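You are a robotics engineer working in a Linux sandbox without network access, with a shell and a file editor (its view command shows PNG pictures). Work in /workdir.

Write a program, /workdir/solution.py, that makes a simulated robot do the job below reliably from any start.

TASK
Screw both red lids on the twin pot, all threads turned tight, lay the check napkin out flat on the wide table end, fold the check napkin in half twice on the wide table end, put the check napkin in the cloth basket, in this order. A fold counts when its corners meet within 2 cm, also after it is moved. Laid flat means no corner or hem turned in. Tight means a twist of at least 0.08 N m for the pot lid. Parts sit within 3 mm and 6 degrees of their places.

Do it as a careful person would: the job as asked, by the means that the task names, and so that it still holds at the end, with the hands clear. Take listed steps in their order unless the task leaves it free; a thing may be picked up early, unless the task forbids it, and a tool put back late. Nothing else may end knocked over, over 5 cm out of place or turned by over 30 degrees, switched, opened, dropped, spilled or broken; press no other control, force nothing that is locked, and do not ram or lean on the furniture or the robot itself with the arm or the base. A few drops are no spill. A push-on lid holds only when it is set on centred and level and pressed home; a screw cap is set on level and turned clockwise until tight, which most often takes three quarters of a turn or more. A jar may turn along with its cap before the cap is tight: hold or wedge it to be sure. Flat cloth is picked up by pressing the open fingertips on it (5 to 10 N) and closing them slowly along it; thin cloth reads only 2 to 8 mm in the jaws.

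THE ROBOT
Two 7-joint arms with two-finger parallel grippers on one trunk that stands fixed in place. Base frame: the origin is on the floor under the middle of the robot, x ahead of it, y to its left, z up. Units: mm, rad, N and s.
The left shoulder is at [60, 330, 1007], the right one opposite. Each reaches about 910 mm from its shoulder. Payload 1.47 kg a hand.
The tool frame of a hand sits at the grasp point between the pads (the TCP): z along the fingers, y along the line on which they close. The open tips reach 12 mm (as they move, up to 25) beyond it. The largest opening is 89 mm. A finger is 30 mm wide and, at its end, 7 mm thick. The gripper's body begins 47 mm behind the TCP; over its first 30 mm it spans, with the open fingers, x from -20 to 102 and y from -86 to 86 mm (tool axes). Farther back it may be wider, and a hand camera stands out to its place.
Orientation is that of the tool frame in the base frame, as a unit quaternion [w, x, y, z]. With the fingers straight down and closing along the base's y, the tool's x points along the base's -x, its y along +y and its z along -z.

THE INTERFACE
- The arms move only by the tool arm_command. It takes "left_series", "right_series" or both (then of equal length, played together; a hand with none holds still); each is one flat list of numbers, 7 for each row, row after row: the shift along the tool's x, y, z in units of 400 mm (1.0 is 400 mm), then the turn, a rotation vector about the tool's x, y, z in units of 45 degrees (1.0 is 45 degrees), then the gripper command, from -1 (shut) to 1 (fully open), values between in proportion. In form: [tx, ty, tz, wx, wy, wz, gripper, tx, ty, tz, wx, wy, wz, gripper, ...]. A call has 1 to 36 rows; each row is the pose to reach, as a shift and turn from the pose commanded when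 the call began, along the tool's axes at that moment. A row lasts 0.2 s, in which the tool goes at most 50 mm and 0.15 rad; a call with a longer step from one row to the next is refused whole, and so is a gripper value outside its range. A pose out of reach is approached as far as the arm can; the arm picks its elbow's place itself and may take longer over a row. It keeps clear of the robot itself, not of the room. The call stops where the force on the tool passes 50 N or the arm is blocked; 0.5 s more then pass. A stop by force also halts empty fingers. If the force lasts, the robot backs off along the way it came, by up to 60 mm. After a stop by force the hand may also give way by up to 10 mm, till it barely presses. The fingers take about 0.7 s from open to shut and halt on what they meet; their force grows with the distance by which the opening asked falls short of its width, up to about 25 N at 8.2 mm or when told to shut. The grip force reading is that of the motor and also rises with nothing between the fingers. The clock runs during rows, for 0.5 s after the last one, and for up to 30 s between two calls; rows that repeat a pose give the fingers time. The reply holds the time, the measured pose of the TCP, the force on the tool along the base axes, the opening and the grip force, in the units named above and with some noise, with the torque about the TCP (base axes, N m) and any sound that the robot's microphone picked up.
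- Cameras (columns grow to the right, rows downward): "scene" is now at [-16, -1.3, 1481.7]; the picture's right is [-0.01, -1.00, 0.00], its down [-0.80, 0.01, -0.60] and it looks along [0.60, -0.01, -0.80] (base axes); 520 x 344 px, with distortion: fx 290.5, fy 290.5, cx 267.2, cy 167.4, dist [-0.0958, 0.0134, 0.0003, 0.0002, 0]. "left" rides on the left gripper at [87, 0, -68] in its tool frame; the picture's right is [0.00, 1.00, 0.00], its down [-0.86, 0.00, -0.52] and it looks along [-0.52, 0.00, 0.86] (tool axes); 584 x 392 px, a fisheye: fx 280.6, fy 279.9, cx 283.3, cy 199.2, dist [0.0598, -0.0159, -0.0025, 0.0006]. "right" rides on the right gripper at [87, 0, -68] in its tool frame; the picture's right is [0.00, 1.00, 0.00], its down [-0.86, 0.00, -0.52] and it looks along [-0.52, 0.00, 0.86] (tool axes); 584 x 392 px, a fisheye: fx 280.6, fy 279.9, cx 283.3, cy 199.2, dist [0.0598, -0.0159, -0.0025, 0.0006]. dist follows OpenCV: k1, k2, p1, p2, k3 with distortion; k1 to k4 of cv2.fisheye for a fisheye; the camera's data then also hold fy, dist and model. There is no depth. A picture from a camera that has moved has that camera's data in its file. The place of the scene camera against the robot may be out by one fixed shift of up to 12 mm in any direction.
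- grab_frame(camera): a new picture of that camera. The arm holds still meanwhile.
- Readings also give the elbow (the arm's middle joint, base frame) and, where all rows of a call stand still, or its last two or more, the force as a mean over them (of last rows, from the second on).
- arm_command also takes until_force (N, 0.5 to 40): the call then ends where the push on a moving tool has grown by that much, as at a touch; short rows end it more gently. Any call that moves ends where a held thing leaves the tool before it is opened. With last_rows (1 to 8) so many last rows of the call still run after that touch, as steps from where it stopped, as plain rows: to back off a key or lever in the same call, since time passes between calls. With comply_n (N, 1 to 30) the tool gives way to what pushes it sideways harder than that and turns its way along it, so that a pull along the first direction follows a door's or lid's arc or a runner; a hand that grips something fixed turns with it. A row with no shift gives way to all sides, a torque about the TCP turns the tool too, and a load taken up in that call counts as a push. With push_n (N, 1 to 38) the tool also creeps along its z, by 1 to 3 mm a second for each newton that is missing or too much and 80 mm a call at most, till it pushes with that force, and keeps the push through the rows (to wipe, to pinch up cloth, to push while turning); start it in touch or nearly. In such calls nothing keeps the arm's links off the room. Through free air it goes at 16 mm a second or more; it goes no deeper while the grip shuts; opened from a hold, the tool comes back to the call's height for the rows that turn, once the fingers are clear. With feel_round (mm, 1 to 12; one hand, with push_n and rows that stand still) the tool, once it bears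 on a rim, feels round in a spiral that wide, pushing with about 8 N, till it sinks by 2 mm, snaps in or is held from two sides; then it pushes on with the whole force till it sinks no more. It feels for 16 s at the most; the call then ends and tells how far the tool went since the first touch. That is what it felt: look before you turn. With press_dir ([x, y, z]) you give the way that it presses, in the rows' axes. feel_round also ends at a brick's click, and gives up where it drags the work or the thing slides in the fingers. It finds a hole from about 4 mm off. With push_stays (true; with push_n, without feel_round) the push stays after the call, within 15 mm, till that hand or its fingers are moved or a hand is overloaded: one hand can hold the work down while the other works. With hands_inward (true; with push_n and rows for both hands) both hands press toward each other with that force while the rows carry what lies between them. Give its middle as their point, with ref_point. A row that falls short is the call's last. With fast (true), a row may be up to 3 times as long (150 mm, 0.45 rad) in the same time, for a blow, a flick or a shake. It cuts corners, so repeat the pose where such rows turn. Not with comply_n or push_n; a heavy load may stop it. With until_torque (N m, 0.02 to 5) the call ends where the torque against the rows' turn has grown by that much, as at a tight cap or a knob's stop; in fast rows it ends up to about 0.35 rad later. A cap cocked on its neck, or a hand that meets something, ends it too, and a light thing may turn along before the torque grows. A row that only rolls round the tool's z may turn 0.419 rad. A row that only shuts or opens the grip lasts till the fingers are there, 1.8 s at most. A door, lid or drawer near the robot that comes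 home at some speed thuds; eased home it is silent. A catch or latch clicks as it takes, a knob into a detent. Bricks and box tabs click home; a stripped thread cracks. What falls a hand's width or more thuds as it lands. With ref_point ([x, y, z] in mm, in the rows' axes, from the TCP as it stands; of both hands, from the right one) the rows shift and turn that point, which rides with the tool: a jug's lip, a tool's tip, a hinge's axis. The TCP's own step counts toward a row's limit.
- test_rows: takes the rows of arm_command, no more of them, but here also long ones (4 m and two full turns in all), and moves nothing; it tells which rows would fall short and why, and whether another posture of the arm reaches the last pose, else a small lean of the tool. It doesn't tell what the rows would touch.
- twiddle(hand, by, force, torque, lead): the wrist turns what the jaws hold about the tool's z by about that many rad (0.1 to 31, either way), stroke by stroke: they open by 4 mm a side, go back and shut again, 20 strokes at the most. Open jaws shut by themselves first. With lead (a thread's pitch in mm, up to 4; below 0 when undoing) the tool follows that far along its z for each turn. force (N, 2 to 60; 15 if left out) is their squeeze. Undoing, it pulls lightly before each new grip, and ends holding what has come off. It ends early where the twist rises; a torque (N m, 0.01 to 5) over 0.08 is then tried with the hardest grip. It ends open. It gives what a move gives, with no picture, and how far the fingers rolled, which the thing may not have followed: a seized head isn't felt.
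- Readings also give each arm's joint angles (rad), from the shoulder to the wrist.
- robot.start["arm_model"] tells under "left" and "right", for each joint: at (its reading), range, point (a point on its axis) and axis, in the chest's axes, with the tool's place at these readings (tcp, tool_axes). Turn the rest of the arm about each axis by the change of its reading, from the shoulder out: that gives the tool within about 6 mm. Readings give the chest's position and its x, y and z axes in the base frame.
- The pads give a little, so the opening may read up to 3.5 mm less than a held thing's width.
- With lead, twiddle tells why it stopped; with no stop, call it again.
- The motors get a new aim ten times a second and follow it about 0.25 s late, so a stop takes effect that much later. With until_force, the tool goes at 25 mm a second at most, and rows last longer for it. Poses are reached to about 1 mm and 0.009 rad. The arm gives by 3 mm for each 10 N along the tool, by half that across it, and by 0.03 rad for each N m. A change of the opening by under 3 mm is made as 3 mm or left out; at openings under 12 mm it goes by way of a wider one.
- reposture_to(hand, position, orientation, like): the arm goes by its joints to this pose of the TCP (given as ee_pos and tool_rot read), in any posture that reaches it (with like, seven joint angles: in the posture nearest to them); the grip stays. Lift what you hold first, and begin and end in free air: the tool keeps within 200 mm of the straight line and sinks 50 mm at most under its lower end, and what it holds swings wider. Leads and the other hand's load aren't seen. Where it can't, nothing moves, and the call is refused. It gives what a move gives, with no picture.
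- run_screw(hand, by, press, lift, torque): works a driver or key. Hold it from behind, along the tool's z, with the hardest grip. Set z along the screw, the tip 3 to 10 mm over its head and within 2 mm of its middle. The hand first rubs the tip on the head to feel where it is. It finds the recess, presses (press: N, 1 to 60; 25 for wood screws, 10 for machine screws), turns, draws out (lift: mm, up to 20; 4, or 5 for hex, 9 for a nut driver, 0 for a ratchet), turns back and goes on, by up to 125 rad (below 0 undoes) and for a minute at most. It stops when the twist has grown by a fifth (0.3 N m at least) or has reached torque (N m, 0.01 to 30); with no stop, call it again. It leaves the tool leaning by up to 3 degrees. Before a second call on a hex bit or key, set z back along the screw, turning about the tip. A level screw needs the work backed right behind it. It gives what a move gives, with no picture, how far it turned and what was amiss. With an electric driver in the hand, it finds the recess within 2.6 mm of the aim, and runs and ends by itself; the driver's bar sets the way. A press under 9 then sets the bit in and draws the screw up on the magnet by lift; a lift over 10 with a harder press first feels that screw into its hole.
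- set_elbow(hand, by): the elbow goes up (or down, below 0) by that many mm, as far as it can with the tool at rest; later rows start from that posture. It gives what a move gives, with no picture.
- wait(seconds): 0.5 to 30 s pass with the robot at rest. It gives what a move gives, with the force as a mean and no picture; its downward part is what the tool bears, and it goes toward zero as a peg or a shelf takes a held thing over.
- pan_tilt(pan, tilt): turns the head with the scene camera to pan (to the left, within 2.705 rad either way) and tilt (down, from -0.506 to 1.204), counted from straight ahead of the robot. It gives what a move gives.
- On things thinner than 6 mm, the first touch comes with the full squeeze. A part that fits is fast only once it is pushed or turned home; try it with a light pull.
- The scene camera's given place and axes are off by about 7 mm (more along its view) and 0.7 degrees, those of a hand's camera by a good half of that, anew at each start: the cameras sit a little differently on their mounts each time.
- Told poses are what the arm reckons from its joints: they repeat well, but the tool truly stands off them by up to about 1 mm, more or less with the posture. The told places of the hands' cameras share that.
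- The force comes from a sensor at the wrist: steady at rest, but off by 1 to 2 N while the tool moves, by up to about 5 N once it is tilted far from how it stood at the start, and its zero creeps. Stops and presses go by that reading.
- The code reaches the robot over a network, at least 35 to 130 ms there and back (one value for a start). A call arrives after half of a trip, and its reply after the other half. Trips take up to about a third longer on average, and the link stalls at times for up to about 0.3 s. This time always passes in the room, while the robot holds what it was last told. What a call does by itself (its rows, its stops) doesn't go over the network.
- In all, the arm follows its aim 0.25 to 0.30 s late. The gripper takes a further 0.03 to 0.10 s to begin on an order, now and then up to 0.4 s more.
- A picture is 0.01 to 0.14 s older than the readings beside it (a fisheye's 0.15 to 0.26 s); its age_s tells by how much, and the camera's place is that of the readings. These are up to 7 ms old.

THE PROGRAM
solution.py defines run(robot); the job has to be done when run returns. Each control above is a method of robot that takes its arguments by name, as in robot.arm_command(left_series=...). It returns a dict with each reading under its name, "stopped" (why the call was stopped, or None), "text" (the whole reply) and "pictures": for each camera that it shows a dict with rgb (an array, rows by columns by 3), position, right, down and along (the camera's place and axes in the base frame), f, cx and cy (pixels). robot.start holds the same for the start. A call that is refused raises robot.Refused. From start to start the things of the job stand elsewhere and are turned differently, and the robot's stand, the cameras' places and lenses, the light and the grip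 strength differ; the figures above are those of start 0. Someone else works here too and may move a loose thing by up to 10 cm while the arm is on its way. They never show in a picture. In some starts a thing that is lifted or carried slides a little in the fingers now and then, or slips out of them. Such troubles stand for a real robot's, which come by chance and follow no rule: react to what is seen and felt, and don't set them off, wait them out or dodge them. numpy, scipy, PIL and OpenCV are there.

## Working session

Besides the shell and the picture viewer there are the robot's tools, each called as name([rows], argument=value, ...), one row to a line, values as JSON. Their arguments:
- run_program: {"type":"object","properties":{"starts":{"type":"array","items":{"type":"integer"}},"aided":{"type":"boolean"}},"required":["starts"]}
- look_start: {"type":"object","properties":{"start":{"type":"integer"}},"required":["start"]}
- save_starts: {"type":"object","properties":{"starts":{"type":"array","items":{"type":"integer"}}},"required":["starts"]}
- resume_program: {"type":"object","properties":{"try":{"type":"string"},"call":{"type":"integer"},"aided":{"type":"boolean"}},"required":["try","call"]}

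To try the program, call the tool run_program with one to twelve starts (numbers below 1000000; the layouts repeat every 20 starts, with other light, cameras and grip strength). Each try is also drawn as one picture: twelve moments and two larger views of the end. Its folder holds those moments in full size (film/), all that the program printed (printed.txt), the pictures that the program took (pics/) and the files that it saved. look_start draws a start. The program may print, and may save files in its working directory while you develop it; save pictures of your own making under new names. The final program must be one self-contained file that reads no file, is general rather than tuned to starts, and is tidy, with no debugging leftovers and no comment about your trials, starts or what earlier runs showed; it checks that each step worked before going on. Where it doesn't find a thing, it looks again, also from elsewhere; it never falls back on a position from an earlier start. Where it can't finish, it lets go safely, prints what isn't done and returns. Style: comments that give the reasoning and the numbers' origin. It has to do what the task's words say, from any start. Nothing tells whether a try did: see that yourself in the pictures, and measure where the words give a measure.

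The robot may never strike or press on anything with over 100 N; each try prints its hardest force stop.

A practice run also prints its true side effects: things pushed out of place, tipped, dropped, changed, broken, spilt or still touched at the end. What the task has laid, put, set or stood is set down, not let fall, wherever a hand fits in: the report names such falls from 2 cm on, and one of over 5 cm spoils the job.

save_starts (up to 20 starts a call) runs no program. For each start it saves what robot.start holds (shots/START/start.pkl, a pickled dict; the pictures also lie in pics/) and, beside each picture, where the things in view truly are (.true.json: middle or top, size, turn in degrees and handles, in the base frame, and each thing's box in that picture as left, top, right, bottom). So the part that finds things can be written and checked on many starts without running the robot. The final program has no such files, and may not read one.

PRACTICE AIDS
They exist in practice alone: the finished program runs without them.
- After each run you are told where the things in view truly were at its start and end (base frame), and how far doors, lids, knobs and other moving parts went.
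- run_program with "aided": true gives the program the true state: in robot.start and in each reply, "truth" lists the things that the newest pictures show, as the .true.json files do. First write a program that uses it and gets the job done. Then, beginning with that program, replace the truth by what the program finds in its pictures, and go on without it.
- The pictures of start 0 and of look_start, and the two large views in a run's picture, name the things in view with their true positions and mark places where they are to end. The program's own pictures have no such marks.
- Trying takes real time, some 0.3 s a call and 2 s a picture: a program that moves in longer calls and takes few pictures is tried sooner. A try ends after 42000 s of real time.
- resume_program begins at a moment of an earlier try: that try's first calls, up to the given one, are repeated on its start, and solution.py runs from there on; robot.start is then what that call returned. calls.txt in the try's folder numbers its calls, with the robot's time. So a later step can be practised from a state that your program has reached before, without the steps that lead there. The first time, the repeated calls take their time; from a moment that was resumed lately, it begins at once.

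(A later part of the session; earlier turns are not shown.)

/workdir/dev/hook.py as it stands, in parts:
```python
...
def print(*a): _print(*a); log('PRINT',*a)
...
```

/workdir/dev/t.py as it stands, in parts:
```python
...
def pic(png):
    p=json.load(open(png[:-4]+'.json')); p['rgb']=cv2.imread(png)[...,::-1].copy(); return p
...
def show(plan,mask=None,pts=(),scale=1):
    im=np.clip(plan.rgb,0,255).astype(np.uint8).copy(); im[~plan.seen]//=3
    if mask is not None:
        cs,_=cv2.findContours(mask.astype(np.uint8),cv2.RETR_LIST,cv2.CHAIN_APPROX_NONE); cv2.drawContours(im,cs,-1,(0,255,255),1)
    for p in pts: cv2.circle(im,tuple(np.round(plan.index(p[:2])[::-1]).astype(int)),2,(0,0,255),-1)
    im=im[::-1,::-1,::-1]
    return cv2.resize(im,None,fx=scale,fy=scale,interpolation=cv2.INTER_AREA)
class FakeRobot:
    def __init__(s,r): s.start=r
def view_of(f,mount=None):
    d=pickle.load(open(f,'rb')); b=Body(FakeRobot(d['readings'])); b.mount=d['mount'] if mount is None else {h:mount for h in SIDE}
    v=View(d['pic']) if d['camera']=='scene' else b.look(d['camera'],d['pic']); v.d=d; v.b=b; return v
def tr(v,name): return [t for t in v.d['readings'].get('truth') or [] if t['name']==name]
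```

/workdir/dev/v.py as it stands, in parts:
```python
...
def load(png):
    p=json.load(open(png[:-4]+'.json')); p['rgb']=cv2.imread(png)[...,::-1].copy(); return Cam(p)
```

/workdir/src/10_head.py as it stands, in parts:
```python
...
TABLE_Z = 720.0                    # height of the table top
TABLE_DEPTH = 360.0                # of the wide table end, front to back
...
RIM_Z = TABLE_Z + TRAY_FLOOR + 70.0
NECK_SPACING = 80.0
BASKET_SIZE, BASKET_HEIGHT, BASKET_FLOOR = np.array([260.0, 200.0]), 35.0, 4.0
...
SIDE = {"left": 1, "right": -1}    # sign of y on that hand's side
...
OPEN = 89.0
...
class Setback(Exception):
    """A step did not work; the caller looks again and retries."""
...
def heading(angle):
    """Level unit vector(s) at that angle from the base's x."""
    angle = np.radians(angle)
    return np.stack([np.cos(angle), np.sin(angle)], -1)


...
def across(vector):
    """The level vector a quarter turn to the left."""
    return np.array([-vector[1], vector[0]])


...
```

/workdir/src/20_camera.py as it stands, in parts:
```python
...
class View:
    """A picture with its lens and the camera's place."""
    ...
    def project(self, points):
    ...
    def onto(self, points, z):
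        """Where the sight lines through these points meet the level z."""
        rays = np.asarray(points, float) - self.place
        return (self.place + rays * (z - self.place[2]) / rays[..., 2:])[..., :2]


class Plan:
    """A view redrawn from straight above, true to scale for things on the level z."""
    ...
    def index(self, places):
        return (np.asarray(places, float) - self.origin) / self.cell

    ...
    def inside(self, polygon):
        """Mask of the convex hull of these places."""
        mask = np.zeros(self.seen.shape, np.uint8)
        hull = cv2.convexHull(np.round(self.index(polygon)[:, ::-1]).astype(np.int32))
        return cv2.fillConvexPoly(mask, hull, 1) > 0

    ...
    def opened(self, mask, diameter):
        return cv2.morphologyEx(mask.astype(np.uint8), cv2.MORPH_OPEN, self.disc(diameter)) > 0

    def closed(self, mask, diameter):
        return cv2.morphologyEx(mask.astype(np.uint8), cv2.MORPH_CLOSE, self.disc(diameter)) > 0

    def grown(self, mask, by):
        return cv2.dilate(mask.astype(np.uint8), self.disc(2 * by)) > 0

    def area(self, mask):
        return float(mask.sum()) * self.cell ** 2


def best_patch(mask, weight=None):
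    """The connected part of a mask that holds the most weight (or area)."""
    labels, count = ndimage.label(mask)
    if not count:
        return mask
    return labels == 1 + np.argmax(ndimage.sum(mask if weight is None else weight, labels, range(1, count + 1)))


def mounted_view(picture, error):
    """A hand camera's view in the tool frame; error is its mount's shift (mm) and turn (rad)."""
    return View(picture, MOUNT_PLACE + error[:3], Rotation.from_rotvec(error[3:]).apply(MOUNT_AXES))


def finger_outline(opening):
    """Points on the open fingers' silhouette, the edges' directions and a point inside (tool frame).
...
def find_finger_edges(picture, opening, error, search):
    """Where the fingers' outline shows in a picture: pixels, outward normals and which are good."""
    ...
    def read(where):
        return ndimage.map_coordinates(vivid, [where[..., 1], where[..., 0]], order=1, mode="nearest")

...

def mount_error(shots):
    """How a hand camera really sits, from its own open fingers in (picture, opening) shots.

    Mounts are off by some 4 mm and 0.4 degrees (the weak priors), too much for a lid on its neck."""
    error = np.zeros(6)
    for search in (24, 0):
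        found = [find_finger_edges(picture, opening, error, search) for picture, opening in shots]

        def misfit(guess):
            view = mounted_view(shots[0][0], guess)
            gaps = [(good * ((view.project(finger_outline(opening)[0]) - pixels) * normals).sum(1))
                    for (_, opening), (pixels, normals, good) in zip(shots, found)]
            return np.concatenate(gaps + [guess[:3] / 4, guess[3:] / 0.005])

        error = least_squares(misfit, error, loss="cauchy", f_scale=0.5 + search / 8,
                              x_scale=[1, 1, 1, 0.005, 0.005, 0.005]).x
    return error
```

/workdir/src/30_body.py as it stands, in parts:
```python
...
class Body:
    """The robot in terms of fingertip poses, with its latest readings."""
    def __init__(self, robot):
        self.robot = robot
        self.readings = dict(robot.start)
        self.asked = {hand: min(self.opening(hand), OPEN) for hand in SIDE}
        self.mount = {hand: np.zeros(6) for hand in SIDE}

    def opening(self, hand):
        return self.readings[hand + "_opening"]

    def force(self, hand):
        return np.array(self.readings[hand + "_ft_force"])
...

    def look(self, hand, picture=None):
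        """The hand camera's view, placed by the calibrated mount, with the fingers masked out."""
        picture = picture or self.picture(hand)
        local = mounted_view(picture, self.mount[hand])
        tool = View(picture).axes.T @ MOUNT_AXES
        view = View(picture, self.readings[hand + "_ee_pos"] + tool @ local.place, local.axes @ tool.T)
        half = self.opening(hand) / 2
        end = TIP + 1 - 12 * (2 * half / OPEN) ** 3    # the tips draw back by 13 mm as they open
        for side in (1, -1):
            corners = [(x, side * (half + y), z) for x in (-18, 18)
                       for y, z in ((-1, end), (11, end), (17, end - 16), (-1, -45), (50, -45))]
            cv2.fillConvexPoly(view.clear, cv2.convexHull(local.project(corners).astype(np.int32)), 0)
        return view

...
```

View /tmp/m.png

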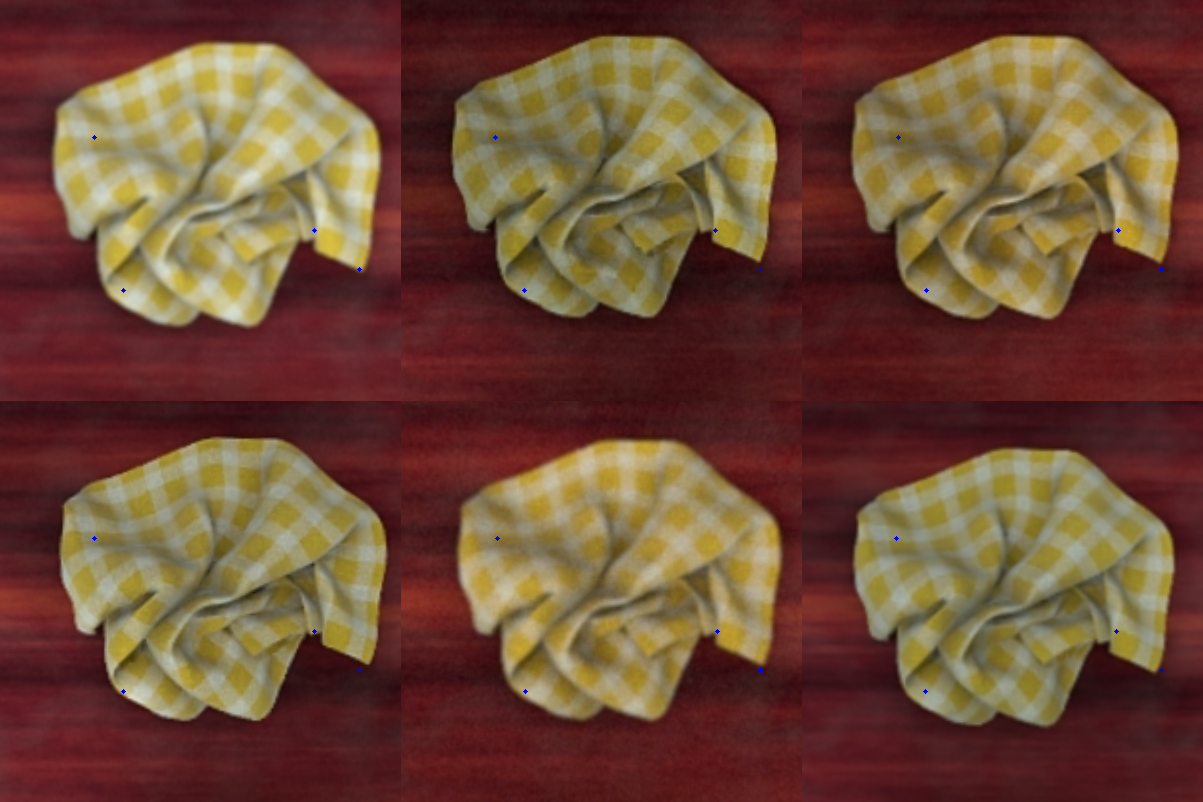

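```bash
cd /workdir && cat > /tmp/a.py <<'E'
exec(open('/workdir/dev/t.py').read())
def stats(p,c,r,name):
    m=(np.linalg.norm(p.xy-c[:2],axis=-1)<r)&p.seen
    if m.sum()<20: return ''
    b=p.blueness; 
    sm=lambda a,s: cv2.GaussianBlur(a,(0,0),s/p.cell)
    sd=np.sqrt(sm((sm(b,2.5)-sm(b,10))**2,10))
    d=p.redness+0.16*p.blueness
    return f"{name}: b{np.percentile(b[m],[2,20,50,80,98]).round(2).tolist()} d{np.percentile(d[m],[5,50,95]).round(2).tolist()} sd{np.percentile(sd[m],[2,50,98]).round(3).tolist()}"
for st in (2,5,9,16,21,33):
    for f in ('v003_scene','v015_right','v009_left'):
        v=view_of(f'runs/012_start{st}/{f}.pkl'); v0=view_of(f'runs/012_start{st}/v003_scene.pkl')
        t=tr(v0,'check napkin')[0]; bk=[x for x in tr(v0,'cloth basket') if 'centre' in x][0]
        p=Plan(v,t['centre'],(260,620),725,2)
        print(st,f[5:],stats(p,np.array(t['centre']),50,'nap') if 'left' not in f else '',stats(p,np.array(bk['centre']),90,'bk'))
E
python3 /tmp/a.py
```

```text
2 scene nap: b[-0.84, -0.53, -0.38, -0.28, -0.19] d[0.01, 0.03, 0.05] sd[0.042, 0.096, 0.165] bk: b[-0.42, -0.4, -0.39, -0.37, -0.35] d[0.11, 0.12, 0.14] sd[0.005, 0.007, 0.032]
2 right nap: b[-0.9, -0.56, -0.32, -0.22, -0.11] d[-0.03, -0.01, 0.01] sd[0.094, 0.143, 0.192] bk: b[-0.39, -0.36, -0.34, -0.32, -0.3] d[0.07, 0.08, 0.1] sd[0.006, 0.007, 0.026]
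2 left  bk: b[-0.53, -0.42, -0.41, -0.39, -0.37] d[0.09, 0.1, 0.11] sd[0.004, 0.007, 0.033]
5 scene nap: b[-0.91, -0.65, -0.5, -0.39, -0.27] d[0.05, 0.08, 0.11] sd[0.076, 0.103, 0.144] bk: b[-0.53, -0.5, -0.49, -0.46, -0.21] d[0.17, 0.18, 0.21] sd[0.007, 0.009, 0.032]
5 right nap: b[-1.05, -0.69, -0.42, -0.31, -0.18] d[-0.03, -0.01, 0.02] sd[0.101, 0.158, 0.215] bk: b[-0.47, -0.44, -0.41, -0.39, -0.37] d[0.07, 0.08, 0.1] sd[0.008, 0.01, 0.02]
5 left  bk: b[-0.71, -0.56, -0.54, -0.53, -0.5] d[0.14, 0.15, 0.17] sd[0.005, 0.007, 0.042]
9 scene nap: b[-0.81, -0.58, -0.45, -0.37, -0.29] d[0.03, 0.05, 0.07] sd[0.049, 0.077, 0.114] bk: b[-0.48, -0.46, -0.45, -0.43, -0.4] d[0.14, 0.15, 0.17] sd[0.004, 0.006, 0.019]
9 right nap: b[-1.05, -0.69, -0.43, -0.32, -0.19] d[0.03, 0.05, 0.07] sd[0.1, 0.155, 0.214] bk: b[-0.46, -0.43, -0.4, -0.38, -0.36] d[0.12, 0.14, 0.16] sd[0.007, 0.009, 0.02]
9 left  bk: b[-0.67, -0.53, -0.51, -0.49, -0.47] d[0.13, 0.15, 0.17] sd[0.005, 0.007, 0.041]
16 scene nap: b[-0.77, -0.51, -0.37, -0.27, -0.18] d[-0.0, 0.01, 0.04] sd[0.058, 0.103, 0.128] bk: b[-0.41, -0.38, -0.37, -0.35, -0.26] d[0.09, 0.1, 0.12] sd[0.005, 0.007, 0.026]
16 right nap: b[-1.0, -0.65, -0.36, -0.26, -0.13] d[-0.03, -0.01, 0.02] sd[0.101, 0.156, 0.211] bk: b[-0.41, -0.38, -0.36, -0.34, -0.31] d[0.07, 0.08, 0.1] sd[0.007, 0.009, 0.019]
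16 left  bk: b[-0.56, -0.51, -0.5, -0.48, -0.46] d[0.16, 0.17, 0.19] sd[0.004, 0.007, 0.029]Traceback (most recent call last):
  File "/tmp/a.py", line 13, in <module>
    t=tr(v0,'check napkin')[0]; bk=[x for x in tr(v0,'cloth basket') if 'centre' in x][0]
                                   ~~~~~~~~~~~~~~~~~~~~~~~~~~~~~~~~~~~~~~~~~~~~~~~~~~~^^^
IndexError: list index out of range
```

```bash
cd /workdir && cat > /tmp/a.py <<'E'
exec(open('/workdir/dev/t.py').read())
ims=[]
for st in (2,5,9,16,21,33):
    for h in ('left','right'):
        F=sorted(glob.glob(f'runs/012_start{st}/v*_{h}.pkl')); D=[pickle.load(open(f,'rb')) for f in F]
        sh=[(pic(f'runs/012_start{st}/pics/000_{h}.png'),88.8)]+[(d['pic'],d['readings'][h+'_opening']) for d in D]
        E=np.array([mount_error([s]) for s in sh]); med=np.median(E,0)
        print(st,h,med*[1,1,1,57,57,57],[np.abs(e-med)[:3].max().round(1) for e in E])
        for s,e in zip(sh,E):
            if np.abs(e-med)[:3].max()>1.5:
                im=cv2.resize(s[0]['rgb'][220:392,60:520,::-1],None,fx=1.6,fy=1.6)
                px,n,g=find_finger_edges(*s,e,0)
                for q,k in zip(px,g): cv2.circle(im,tuple(((q-[60,220]+.5)*1.6).astype(int)),1,(0,255,255) if k else (255,0,0),-1)
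                ims.append(im)
if len(ims)%2: ims.append(ims[0]*0)
cv2.imwrite('/tmp/m.png',np.vstack([np.hstack(ims[i:i+2]) for i in range(0,min(len(ims),8),2)]))
E
python3 /tmp/a.py; grep "twin" runs/008_start1/printed.txt | tail -2; grep "twin" runs/009_start1/printed.txt | tail -1
```

```text
2 left [ 2.11 -2.83 -4.   -0.33 -0.05  0.05] [np.float64(0.1), np.float64(0.2), np.float64(0.1), np.float64(0.1)]
2 right [ 2.77 -0.57  2.84 -0.05  0.    0.  ] [np.float64(0.1), np.float64(0.1), np.float64(0.0), np.float64(0.0), np.float64(0.1)]
5 left [-3.07 -0.22 -1.49 -0.17 -0.04  0.05] [np.float64(0.2), np.float64(0.2), np.float64(0.2), np.float64(6.3)]
5 right [-3.13 -0.61 -1.43 -0.2  -0.06  0.08] [np.float64(0.1), np.float64(0.2), np.float64(0.3), np.float64(0.1), np.float64(0.1)]
9 left [-4.15 -4.44 -1.75  0.02 -0.04 -0.27] [np.float64(0.1), np.float64(0.0), np.float64(0.3), np.float64(0.0)]
9 right [-2.83  1.73  0.52 -0.22 -0.04  0.07] [np.float64(0.2), np.float64(0.1), np.float64(0.1), np.float64(0.0), np.float64(0.1)]
16 left [ 2.68 -3.71  1.52  0.56  0.   -0.27] [np.float64(0.6), np.float64(1.0), np.float64(0.6), np.float64(3.3)]
16 right [-2.54 -4.63  1.33  0.1  -0.04 -0.12] [np.float64(0.5), np.float64(0.2), np.float64(0.3), np.float64(0.0), np.float64(0.1)]
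21 left [ 5.64  1.17 -1.4  -0.62 -0.07  0.01] [np.float64(0.1), np.float64(0.0), np.float64(0.2), np.float64(0.0)]
21 right [ 0.17  0.16 -4.88  0.16 -0.01 -0.07] [np.float64(0.2), np.float64(0.3), np.float64(0.1), np.float64(0.1), np.float64(0.1)]
33 left [ 8.25  0.93 -8.19 -0.01  0.01 -0.09] [np.float64(0.1), np.float64(0.0), np.float64(0.1), np.float64(0.1)]
33 right [ 6.94  1.32 -5.16 -0.01 -0.04 -0.11] [np.float64(0.1), np.float64(0.1), np.float64(8.7), np.float64(0.0), np.float64(0.1)]
    [('twin po', [720.0, -417.0, 759.0], -108.0, 0), ('pot lid', [732.0, -378.0, 790.0], -45.0, 0), ('pot lid', [707.0, -456.0, 791.0], -15.0, 0), ('pot tra', [679.0, -418.0, 726.0], -90.0, 0)]
    [('twin po', [720.0, -417.0, 759.0], -108.0, 0), ('pot lid', [732.0, -378.0, 790.0], -45.0, 0), ('pot lid', [707.0, -456.0, 791.0], -15.0, 0), ('pot tra', [679.0, -418.0, 726.0], -90.0, 0)]
```

View /tmp/m.png

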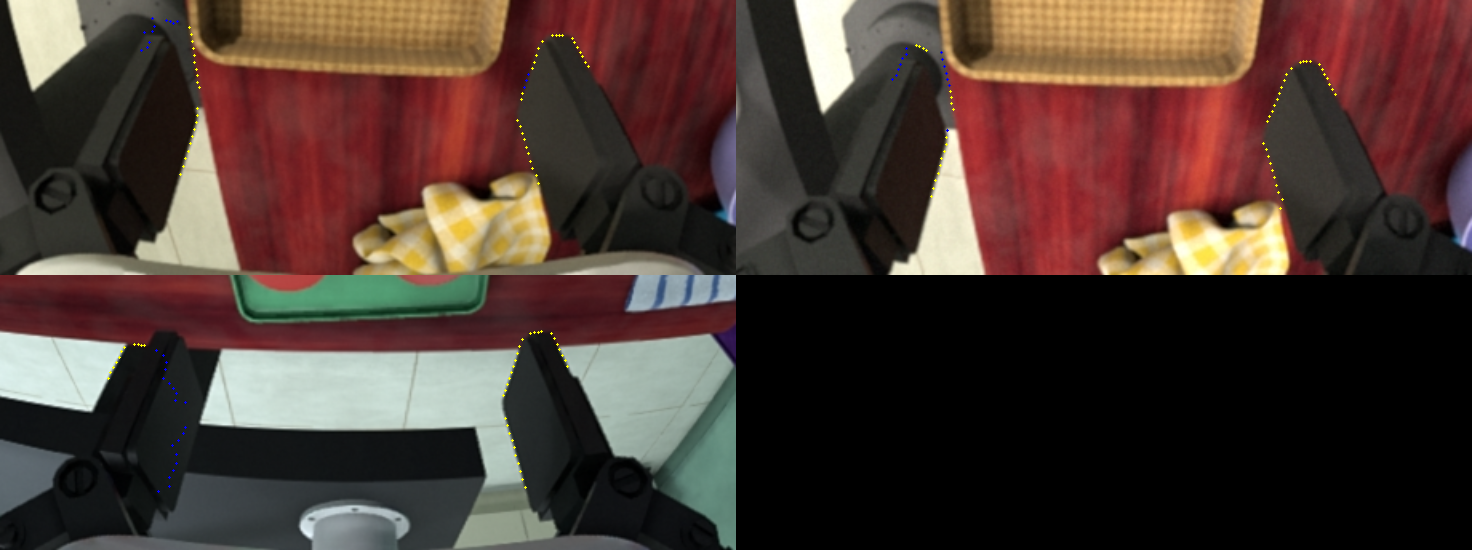

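```bash
cd /workdir && python3 - <<'E'
s=open('src/20_camera.py').read()
i=s.index('def mount_error')
s=s[:i]+'''def mount_error(picture, opening):
    """How a hand camera really sits, from its own open fingers, and what share of their outline fits.

    Mounts are off by some 4 mm and 0.4 degrees (the weak priors), too much for a lid on its neck."""
    error, points = np.zeros(6), finger_outline(opening)[0]
    for search in (24, 0):
        pixels, normals, good = find_finger_edges(picture, opening, error, search)

        def misfit(guess):
            gaps = ((mounted_view(picture, guess).project(points) - pixels) * normals).sum(1)
            return np.concatenate([good * gaps, guess[:3] / 4, guess[3:] / 0.005])

        error = least_squares(misfit, error, loss="cauchy", f_scale=0.5 + search / 8,
                              x_scale=[1, 1, 1, 0.005, 0.005, 0.005]).x
    return error, np.mean(good & (np.abs(misfit(error)[:len(good)]) < 0.7))
'''
open('src/20_camera.py','w').write(s)
s=open('src/10_head.py').read().replace('NECK_SPACING = 80.0','NECK_SPACING = 82.0'); open('src/10_head.py','w').write(s)
E
cat > /tmp/a.py <<'E'
exec(open('/workdir/dev/t.py').read())
for st in (2,5,9,16,21,33):
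    for h in ('left','right'):
        F=sorted(glob.glob(f'runs/012_start{st}/v*_{h}.pkl')); D=[pickle.load(open(f,'rb')) for f in F]
        sh=[(pic(f'runs/012_start{st}/pics/000_{h}.png'),88.8)]+[(d['pic'],d['readings'][h+'_opening']) for d in D]
        t=time.time(); R=[mount_error(*s) for s in sh]; E=np.array([r[0] for r in R]); med=np.median(E,0)
        print(st,h,[(float(np.abs(e-med)[:3].max().round(1)),round(float(q),2)) for e,q in R],round((time.time()-t)/len(sh),2))
for st in range(20):
    s=pickle.load(open(f'shots/{st}/start.pkl','rb'))
    print(st,[round(float(mount_error(s['pictures'][h],s[h+'_opening'])[1]),2) for h in SIDE],s['left_opening'],s['right_opening'],s['head pan, tilt'],end='; ')
E
python3 /tmp/a.py
```

```text
2 left [(0.1, 0.92), (0.2, 1.0), (0.1, 0.84), (0.1, 0.85)] 0.76
2 right [(0.1, 0.95), (0.1, 0.95), (0.0, 0.6), (0.0, 1.0), (0.1, 0.84)] 0.61
5 left [(0.2, 0.9), (0.2, 0.98), (0.2, 0.77), (6.3, 0.65)] 0.42
5 right [(0.1, 0.9), (0.2, 0.84), (0.3, 0.71), (0.1, 0.92), (0.1, 0.95)] 0.81
9 left [(0.1, 0.81), (0.0, 0.85), (0.3, 0.71), (0.0, 0.77)] 0.54
9 right [(0.2, 0.82), (0.1, 0.95), (0.1, 0.84), (0.0, 0.97), (0.1, 1.0)] 0.82
16 left [(0.6, 0.92), (1.0, 0.98), (0.6, 0.68), (3.3, 0.6)] 0.88
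16 right [(0.5, 0.92), (0.2, 0.92), (0.3, 0.63), (0.0, 0.92), (0.1, 0.77)] 0.79
21 left [(0.1, 0.89), (0.0, 0.94), (0.2, 0.9), (0.0, 0.98)] 1.07
21 right [(0.2, 0.85), (0.3, 0.97), (0.1, 0.73), (0.1, 0.97), (0.1, 1.0)] 1.07
33 left [(0.1, 0.94), (0.0, 1.0), (0.1, 0.71), (0.1, 0.92)] 0.97
33 right [(0.1, 0.95), (0.1, 0.9), (8.7, 0.61), (0.0, 0.92), (0.1, 0.82)] 0.78
0 [0.94, 0.94] 88.8 88.8 [-0.016, 0.929]; 1 [0.92, 0.84] 88.8 88.8 [0.063, 0.853]; 2 [0.92, 0.95] 88.8 88.8 [-0.087, 0.962]; 3 [0.92, 0.95] 88.8 88.8 [0.188, 0.873]; 4 [0.97, 0.97] 88.8 88.8 [-0.002, 0.773]; 5 [0.9, 0.9] 88.8 88.8 [-0.054, 0.923]; 6 [0.97, 0.9] 88.7 88.7 [0.082, 0.895]; 7 [0.94, 0.98] 88.9 88.9 [0.066, 0.888]; 8 [0.9, 0.81] 88.8 88.8 [-0.003, 0.932]; 9 [0.81, 0.85] 88.7 88.7 [0.141, 0.85]; 10 [0.94, 0.81] 88.7 88.7 [-0.037, 0.925]; 11 [0.84, 0.89] 88.7 88.7 [0.122, 0.894]; 12 [0.84, 0.81] 88.8 88.8 [0.007, 0.908]; 13 [0.82, 0.87] 88.9 88.9 [0.012, 0.728]; 14 [0.95, 0.9] 88.7 88.7 [0.038, 0.834]; 15 [0.9, 0.98] 88.8 88.8 [0.115, 0.887]; 16 [0.94, 0.92] 88.8 88.8 [0.016, 0.963]; 17 [0.92, 0.94] 88.8 88.8 [0.037, 0.873]; 18 [0.89, 0.85] 88.9 88.9 [-0.066, 0.719]; 19 [0.94, 0.79] 88.8 88.8 [0.166, 0.937]; 
```

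```bash
cd /workdir && python3 - <<'E'
s=open('src/30_body.py').read()
s=s.replace('''        self.mount = {hand: np.zeros(6) for hand in SIDE}
''','''        self.mount = {hand: np.zeros(6) for hand in SIDE}
        self.mount_fit = {hand: 0.0 for hand in SIDE}
        for hand in SIDE:
            if hand in robot.start["pictures"]:
                self.calibrate(hand, robot.start["pictures"][hand])
''')
s=s.replace('''    def look(self, hand, picture=None):
        """The hand camera's view, placed by the calibrated mount, with the fingers masked out."""
        picture = picture or self.picture(hand)
''','''    def calibrate(self, hand, picture):
        """Keep the best fit of the camera's mount; a finger before a dark ground fits badly."""
        if self.mount_fit[hand] < 0.9 and self.opening(hand) > OPEN - 2:
            error, fit = mount_error(picture, self.opening(hand))
            if fit > max(self.mount_fit[hand], 0.5):
                self.mount[hand], self.mount_fit[hand] = error, fit

    def look(self, hand):
        """The hand camera's view, placed by the calibrated mount, with the fingers masked out."""
        picture = self.picture(hand)
        self.calibrate(hand, picture)
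''')
open('src/30_body.py','w').write(s)
s=open('src/20_camera.py').read()
s=s.replace('''    def area(self, mask):
        return float(mask.sum()) * self.cell ** 2
''','''    def shrunk(self, mask, by):
        return ~self.grown(~mask, by)

    def mean(self, layer, mask, sigma):
        """A layer's local mean over the masked cells."""
        total, count = (cv2.GaussianBlur((mask * part).astype(np.float32), (0, 0), sigma / self.cell)
                        for part in (layer, 1))
        return total / (count + 1e-6)

    def area(self, mask):
        return float(mask.sum()) * self.cell ** 2
''')
open('src/20_camera.py','w').write(s)
s=open('dev/t.py').read()
i=s.index('def view_of'); j=s.index('def tr(')
s=s[:i]+'''_MC={}
def view_of(f,mount=None):
    d=pickle.load(open(f,'rb')); b=Body(FakeRobot({**d['readings'],'pictures':{}})); b.mount=dict(d['mount']) if mount is None else {h:mount for h in SIDE}
    b.mount_fit={h:1 for h in SIDE}; b.picture=lambda c:d['pic']; h=d['camera']
    if h!='scene' and not b.mount[h].any():
        k=f.rsplit('/',1)[0]+f'/pics/000_{h}.png'
        if k not in _MC: _MC[k]=mount_error(pic(k),88.8)[0]
        b.mount[h]=_MC[k]
    v=View(d['pic']) if h=='scene' else b.look(h); v.d=d; v.b=b; return v
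def grid(ims,cols,out='/tmp/m.png'):
    H=max(i.shape[0] for i in ims); W=max(i.shape[1] for i in ims)
    M=np.zeros((H*((len(ims)+cols-1)//cols),W*cols,3),np.uint8)
    for k,i in enumerate(ims): M[k//cols*H:k//cols*H+i.shape[0],k%cols*W:k%cols*W+i.shape[1]]=i
    cv2.imwrite(out,M)
'''+s[j:]
open('dev/t.py','w').write(s)
E
cat > src/35_survey.py <<'E'


# ---------------------------------------------------------------- seeing the table

def pale(plan):
    """Cells of the napkin's or the basket's colours: neither red, green, blue nor black."""
    return plan.seen & (np.abs(plan.redness - 0.07) < 0.3) & (plan.blueness < 0.12) & (plan.rgb[..., 1] > 28)


def cloth_mask(plan):
    """The cells that show the napkin; none if it isn't in view."""
    light = pale(plan)
    inner = plan.shrunk(light, 3)
    # The checks swing the blueness by 0.05 to 0.2 (root mean square), the basket's weave by under 0.02.
    swing = plan.mean(plan.blueness, inner, 2) - plan.mean(plan.blueness, inner, 10)
    yellow = inner & (plan.blueness < -0.45) & (swing < -0.04) & (plan.mean(swing ** 2, inner, 10) > 0.06 ** 2)
    if plan.area(yellow) < 300:
        return np.zeros_like(light)
    # The napkin's white and yellow share one tint, and the basket's is 0.09 redder. The blurred
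    # border with the table is redder too, so it is taken back in afterward.
    tint = plan.redness + 0.16 * plan.blueness
    own = light & (plan.mean(tint, light, 1.5) < np.median(tint[yellow]) + 0.045)
    # No part of the napkin is farther than a check and a half from yellow, unlike floor and robot.
    own = plan.opened(own & plan.grown(yellow, 22), 5)
    return ndimage.binary_fill_holes(best_patch(plan.closed(light & plan.grown(own, 3), 4), yellow))


def footprint(plan, mask, height):
    """Corners of the rectangle under an upright thing that high, from its silhouette in a plan."""
    low = cv2.convexHull(plan.xy[mask].astype(np.float32))[:, 0]
    high = plan.view.onto(np.column_stack([low, np.full(len(low), plan.z)]), plan.z + height)
    _, shared = cv2.intersectConvexConvex(low, high.astype(np.float32))
    return cv2.boxPoints(cv2.minAreaRect(low if shared is None else shared)).astype(float)


@dataclass
class Layout:
    """What stands where on the table: the tray toward the right hand, the basket toward the left."""
    front: float           # x of the table's front edge
    tray: np.ndarray       # corners
    basket: np.ndarray

    @property
    def gap(self):
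        return self.basket[:, 1].min() - self.tray[:, 1].max()

    def spot(self, behind, aside=0.0):
        """The place that far behind the front edge and to the left of the gap's middle."""
        return np.array([self.front + behind, self.tray[:, 1].max() + self.gap / 2 + aside])


def survey(view, centre, half):
    """The layout as one view shows it."""
    plan = Plan(view, centre, half, TABLE_Z, 2.0)
    wood = plan.opened(plan.seen & (plan.redness > 0.6), 12)
    if plan.area(wood) < 200 * 200:
        raise Setback("the table is not in view")
    # The lower third of the columns' first wood: fingers or cloth hide the edge in some of them.
    front = np.percentile(plan.xy[wood.argmax(0), 0, 0][wood.any(0)], 35)
    top = plan.inside(plan.xy[wood]) & (np.abs(plan.xy[..., 0] - front - TABLE_DEPTH / 2) < TABLE_DEPTH / 2 + 15)
    green = best_patch(plan.opened(top & plan.seen & (plan.redness < -0.3) & (plan.blueness < -0.1), 6))
    tan = best_patch(plan.opened(top & pale(plan) & (plan.blueness < -0.22) & ~plan.grown(cloth_mask(plan), 6), 24))
    if plan.area(green) < 70 * 70 or plan.area(tan) < 100 * 100:
        raise Setback("the tray or the basket is not in view")
    return Layout(float(front), footprint(plan, green, TRAY_HEIGHT), footprint(plan, tan, BASKET_HEIGHT))
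E
sed -i 's/^TRAY_FLOOR = 4.0 .*/TRAY_FLOOR, TRAY_HEIGHT = 4.0, 12.0/' src/10_head.py
cat > /tmp/a.py <<'E'
exec(open('/workdir/dev/t.py').read())
def box(t):
    a=heading(t['yaw'])*t['size'][0]/2; b=across(heading(t['yaw']))*t['size'][1]/2; c=np.array(t['centre'][:2]); return np.array([c+a+b,c+a-b,c-a-b,c-a+b])
ims=[]
for st in (2,5,9,16,21,33):
    T={}
    for f in glob.glob(f'runs/012_start{st}/v*.pkl'):
        for t in pickle.load(open(f,'rb'))['readings']['truth']:
            if 'centre' in t or 'table' in t['name']: T[t['name']]=t
    print(st,'true front',T['wide table end']['top'][0]-180,'basket ymin',box(T['cloth basket'])[:,1].min().round(),'tray ymax',box(T['pot tray'])[:,1].max().round(),T['pot tray']['size'])
    v=view_of(f'runs/012_start{st}/v003_scene.pkl'); t=time.time(); L=survey(v,(620,0),(380,850)); print('  scene',L.front,L.basket[:,1].min().round(),L.tray[:,1].max().round(),round(time.time()-t,2))
    p=Plan(v,L.spot(180),(240,520),720,2.0); ims.append(show(p,cloth_mask(p),[*L.tray,*L.basket]))
    v=view_of(f'runs/012_start{st}/v015_right.pkl'); t=time.time(); L=survey(v,L.spot(180),(260,520)); print('  hand ',L.front,L.basket[:,1].min().round(),L.tray[:,1].max().round(),round(time.time()-t,2))
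    p=Plan(v,L.spot(180),(240,520),720,2.0); ims.append(show(p,cloth_mask(p),[*L.tray,*L.basket]))
grid(ims,3)
E
python3 /tmp/a.py
```

```text
2 true front 335.0 basket ymin 247.0 tray ymax -140.0 [170.0, 220.0, 12.0]
  scene 312.0 244.0 -153.0 0.19
  hand  332.0 254.0 -142.0 0.07
5 true front 385.0 basket ymin 288.0 tray ymax -154.0 [170.0, 220.0, 12.0]
  scene 386.0 289.0 -170.0 0.14
  hand  380.0 296.0 -157.0 0.07
9 true front 485.0 basket ymin 340.0 tray ymax -150.0 [170.0, 220.0, 12.0]
  scene 458.0 340.0 -158.0 0.12
  hand  480.0 347.0 -153.0 0.05
16 true front 335.0 basket ymin 365.0 tray ymax -105.0 [170.0, 220.0, 12.0]
  scene 318.0 375.0 -113.0 0.15
  hand  330.0 293.0 -104.0 0.06
21 true front 535.0 basket ymin 106.0 tray ymax -335.0 [170.0, 220.0, 12.0]
  scene 510.0 98.0 -348.0 0.15
  hand  530.0 115.0 -339.0 0.06
33 true front 335.0 basket ymin 198.0 tray ymax -235.0 [170.0, 220.0, 12.0]
  scene 328.0 183.0 -258.0 0.15
  hand  332.0 210.0 -237.0 0.06
```

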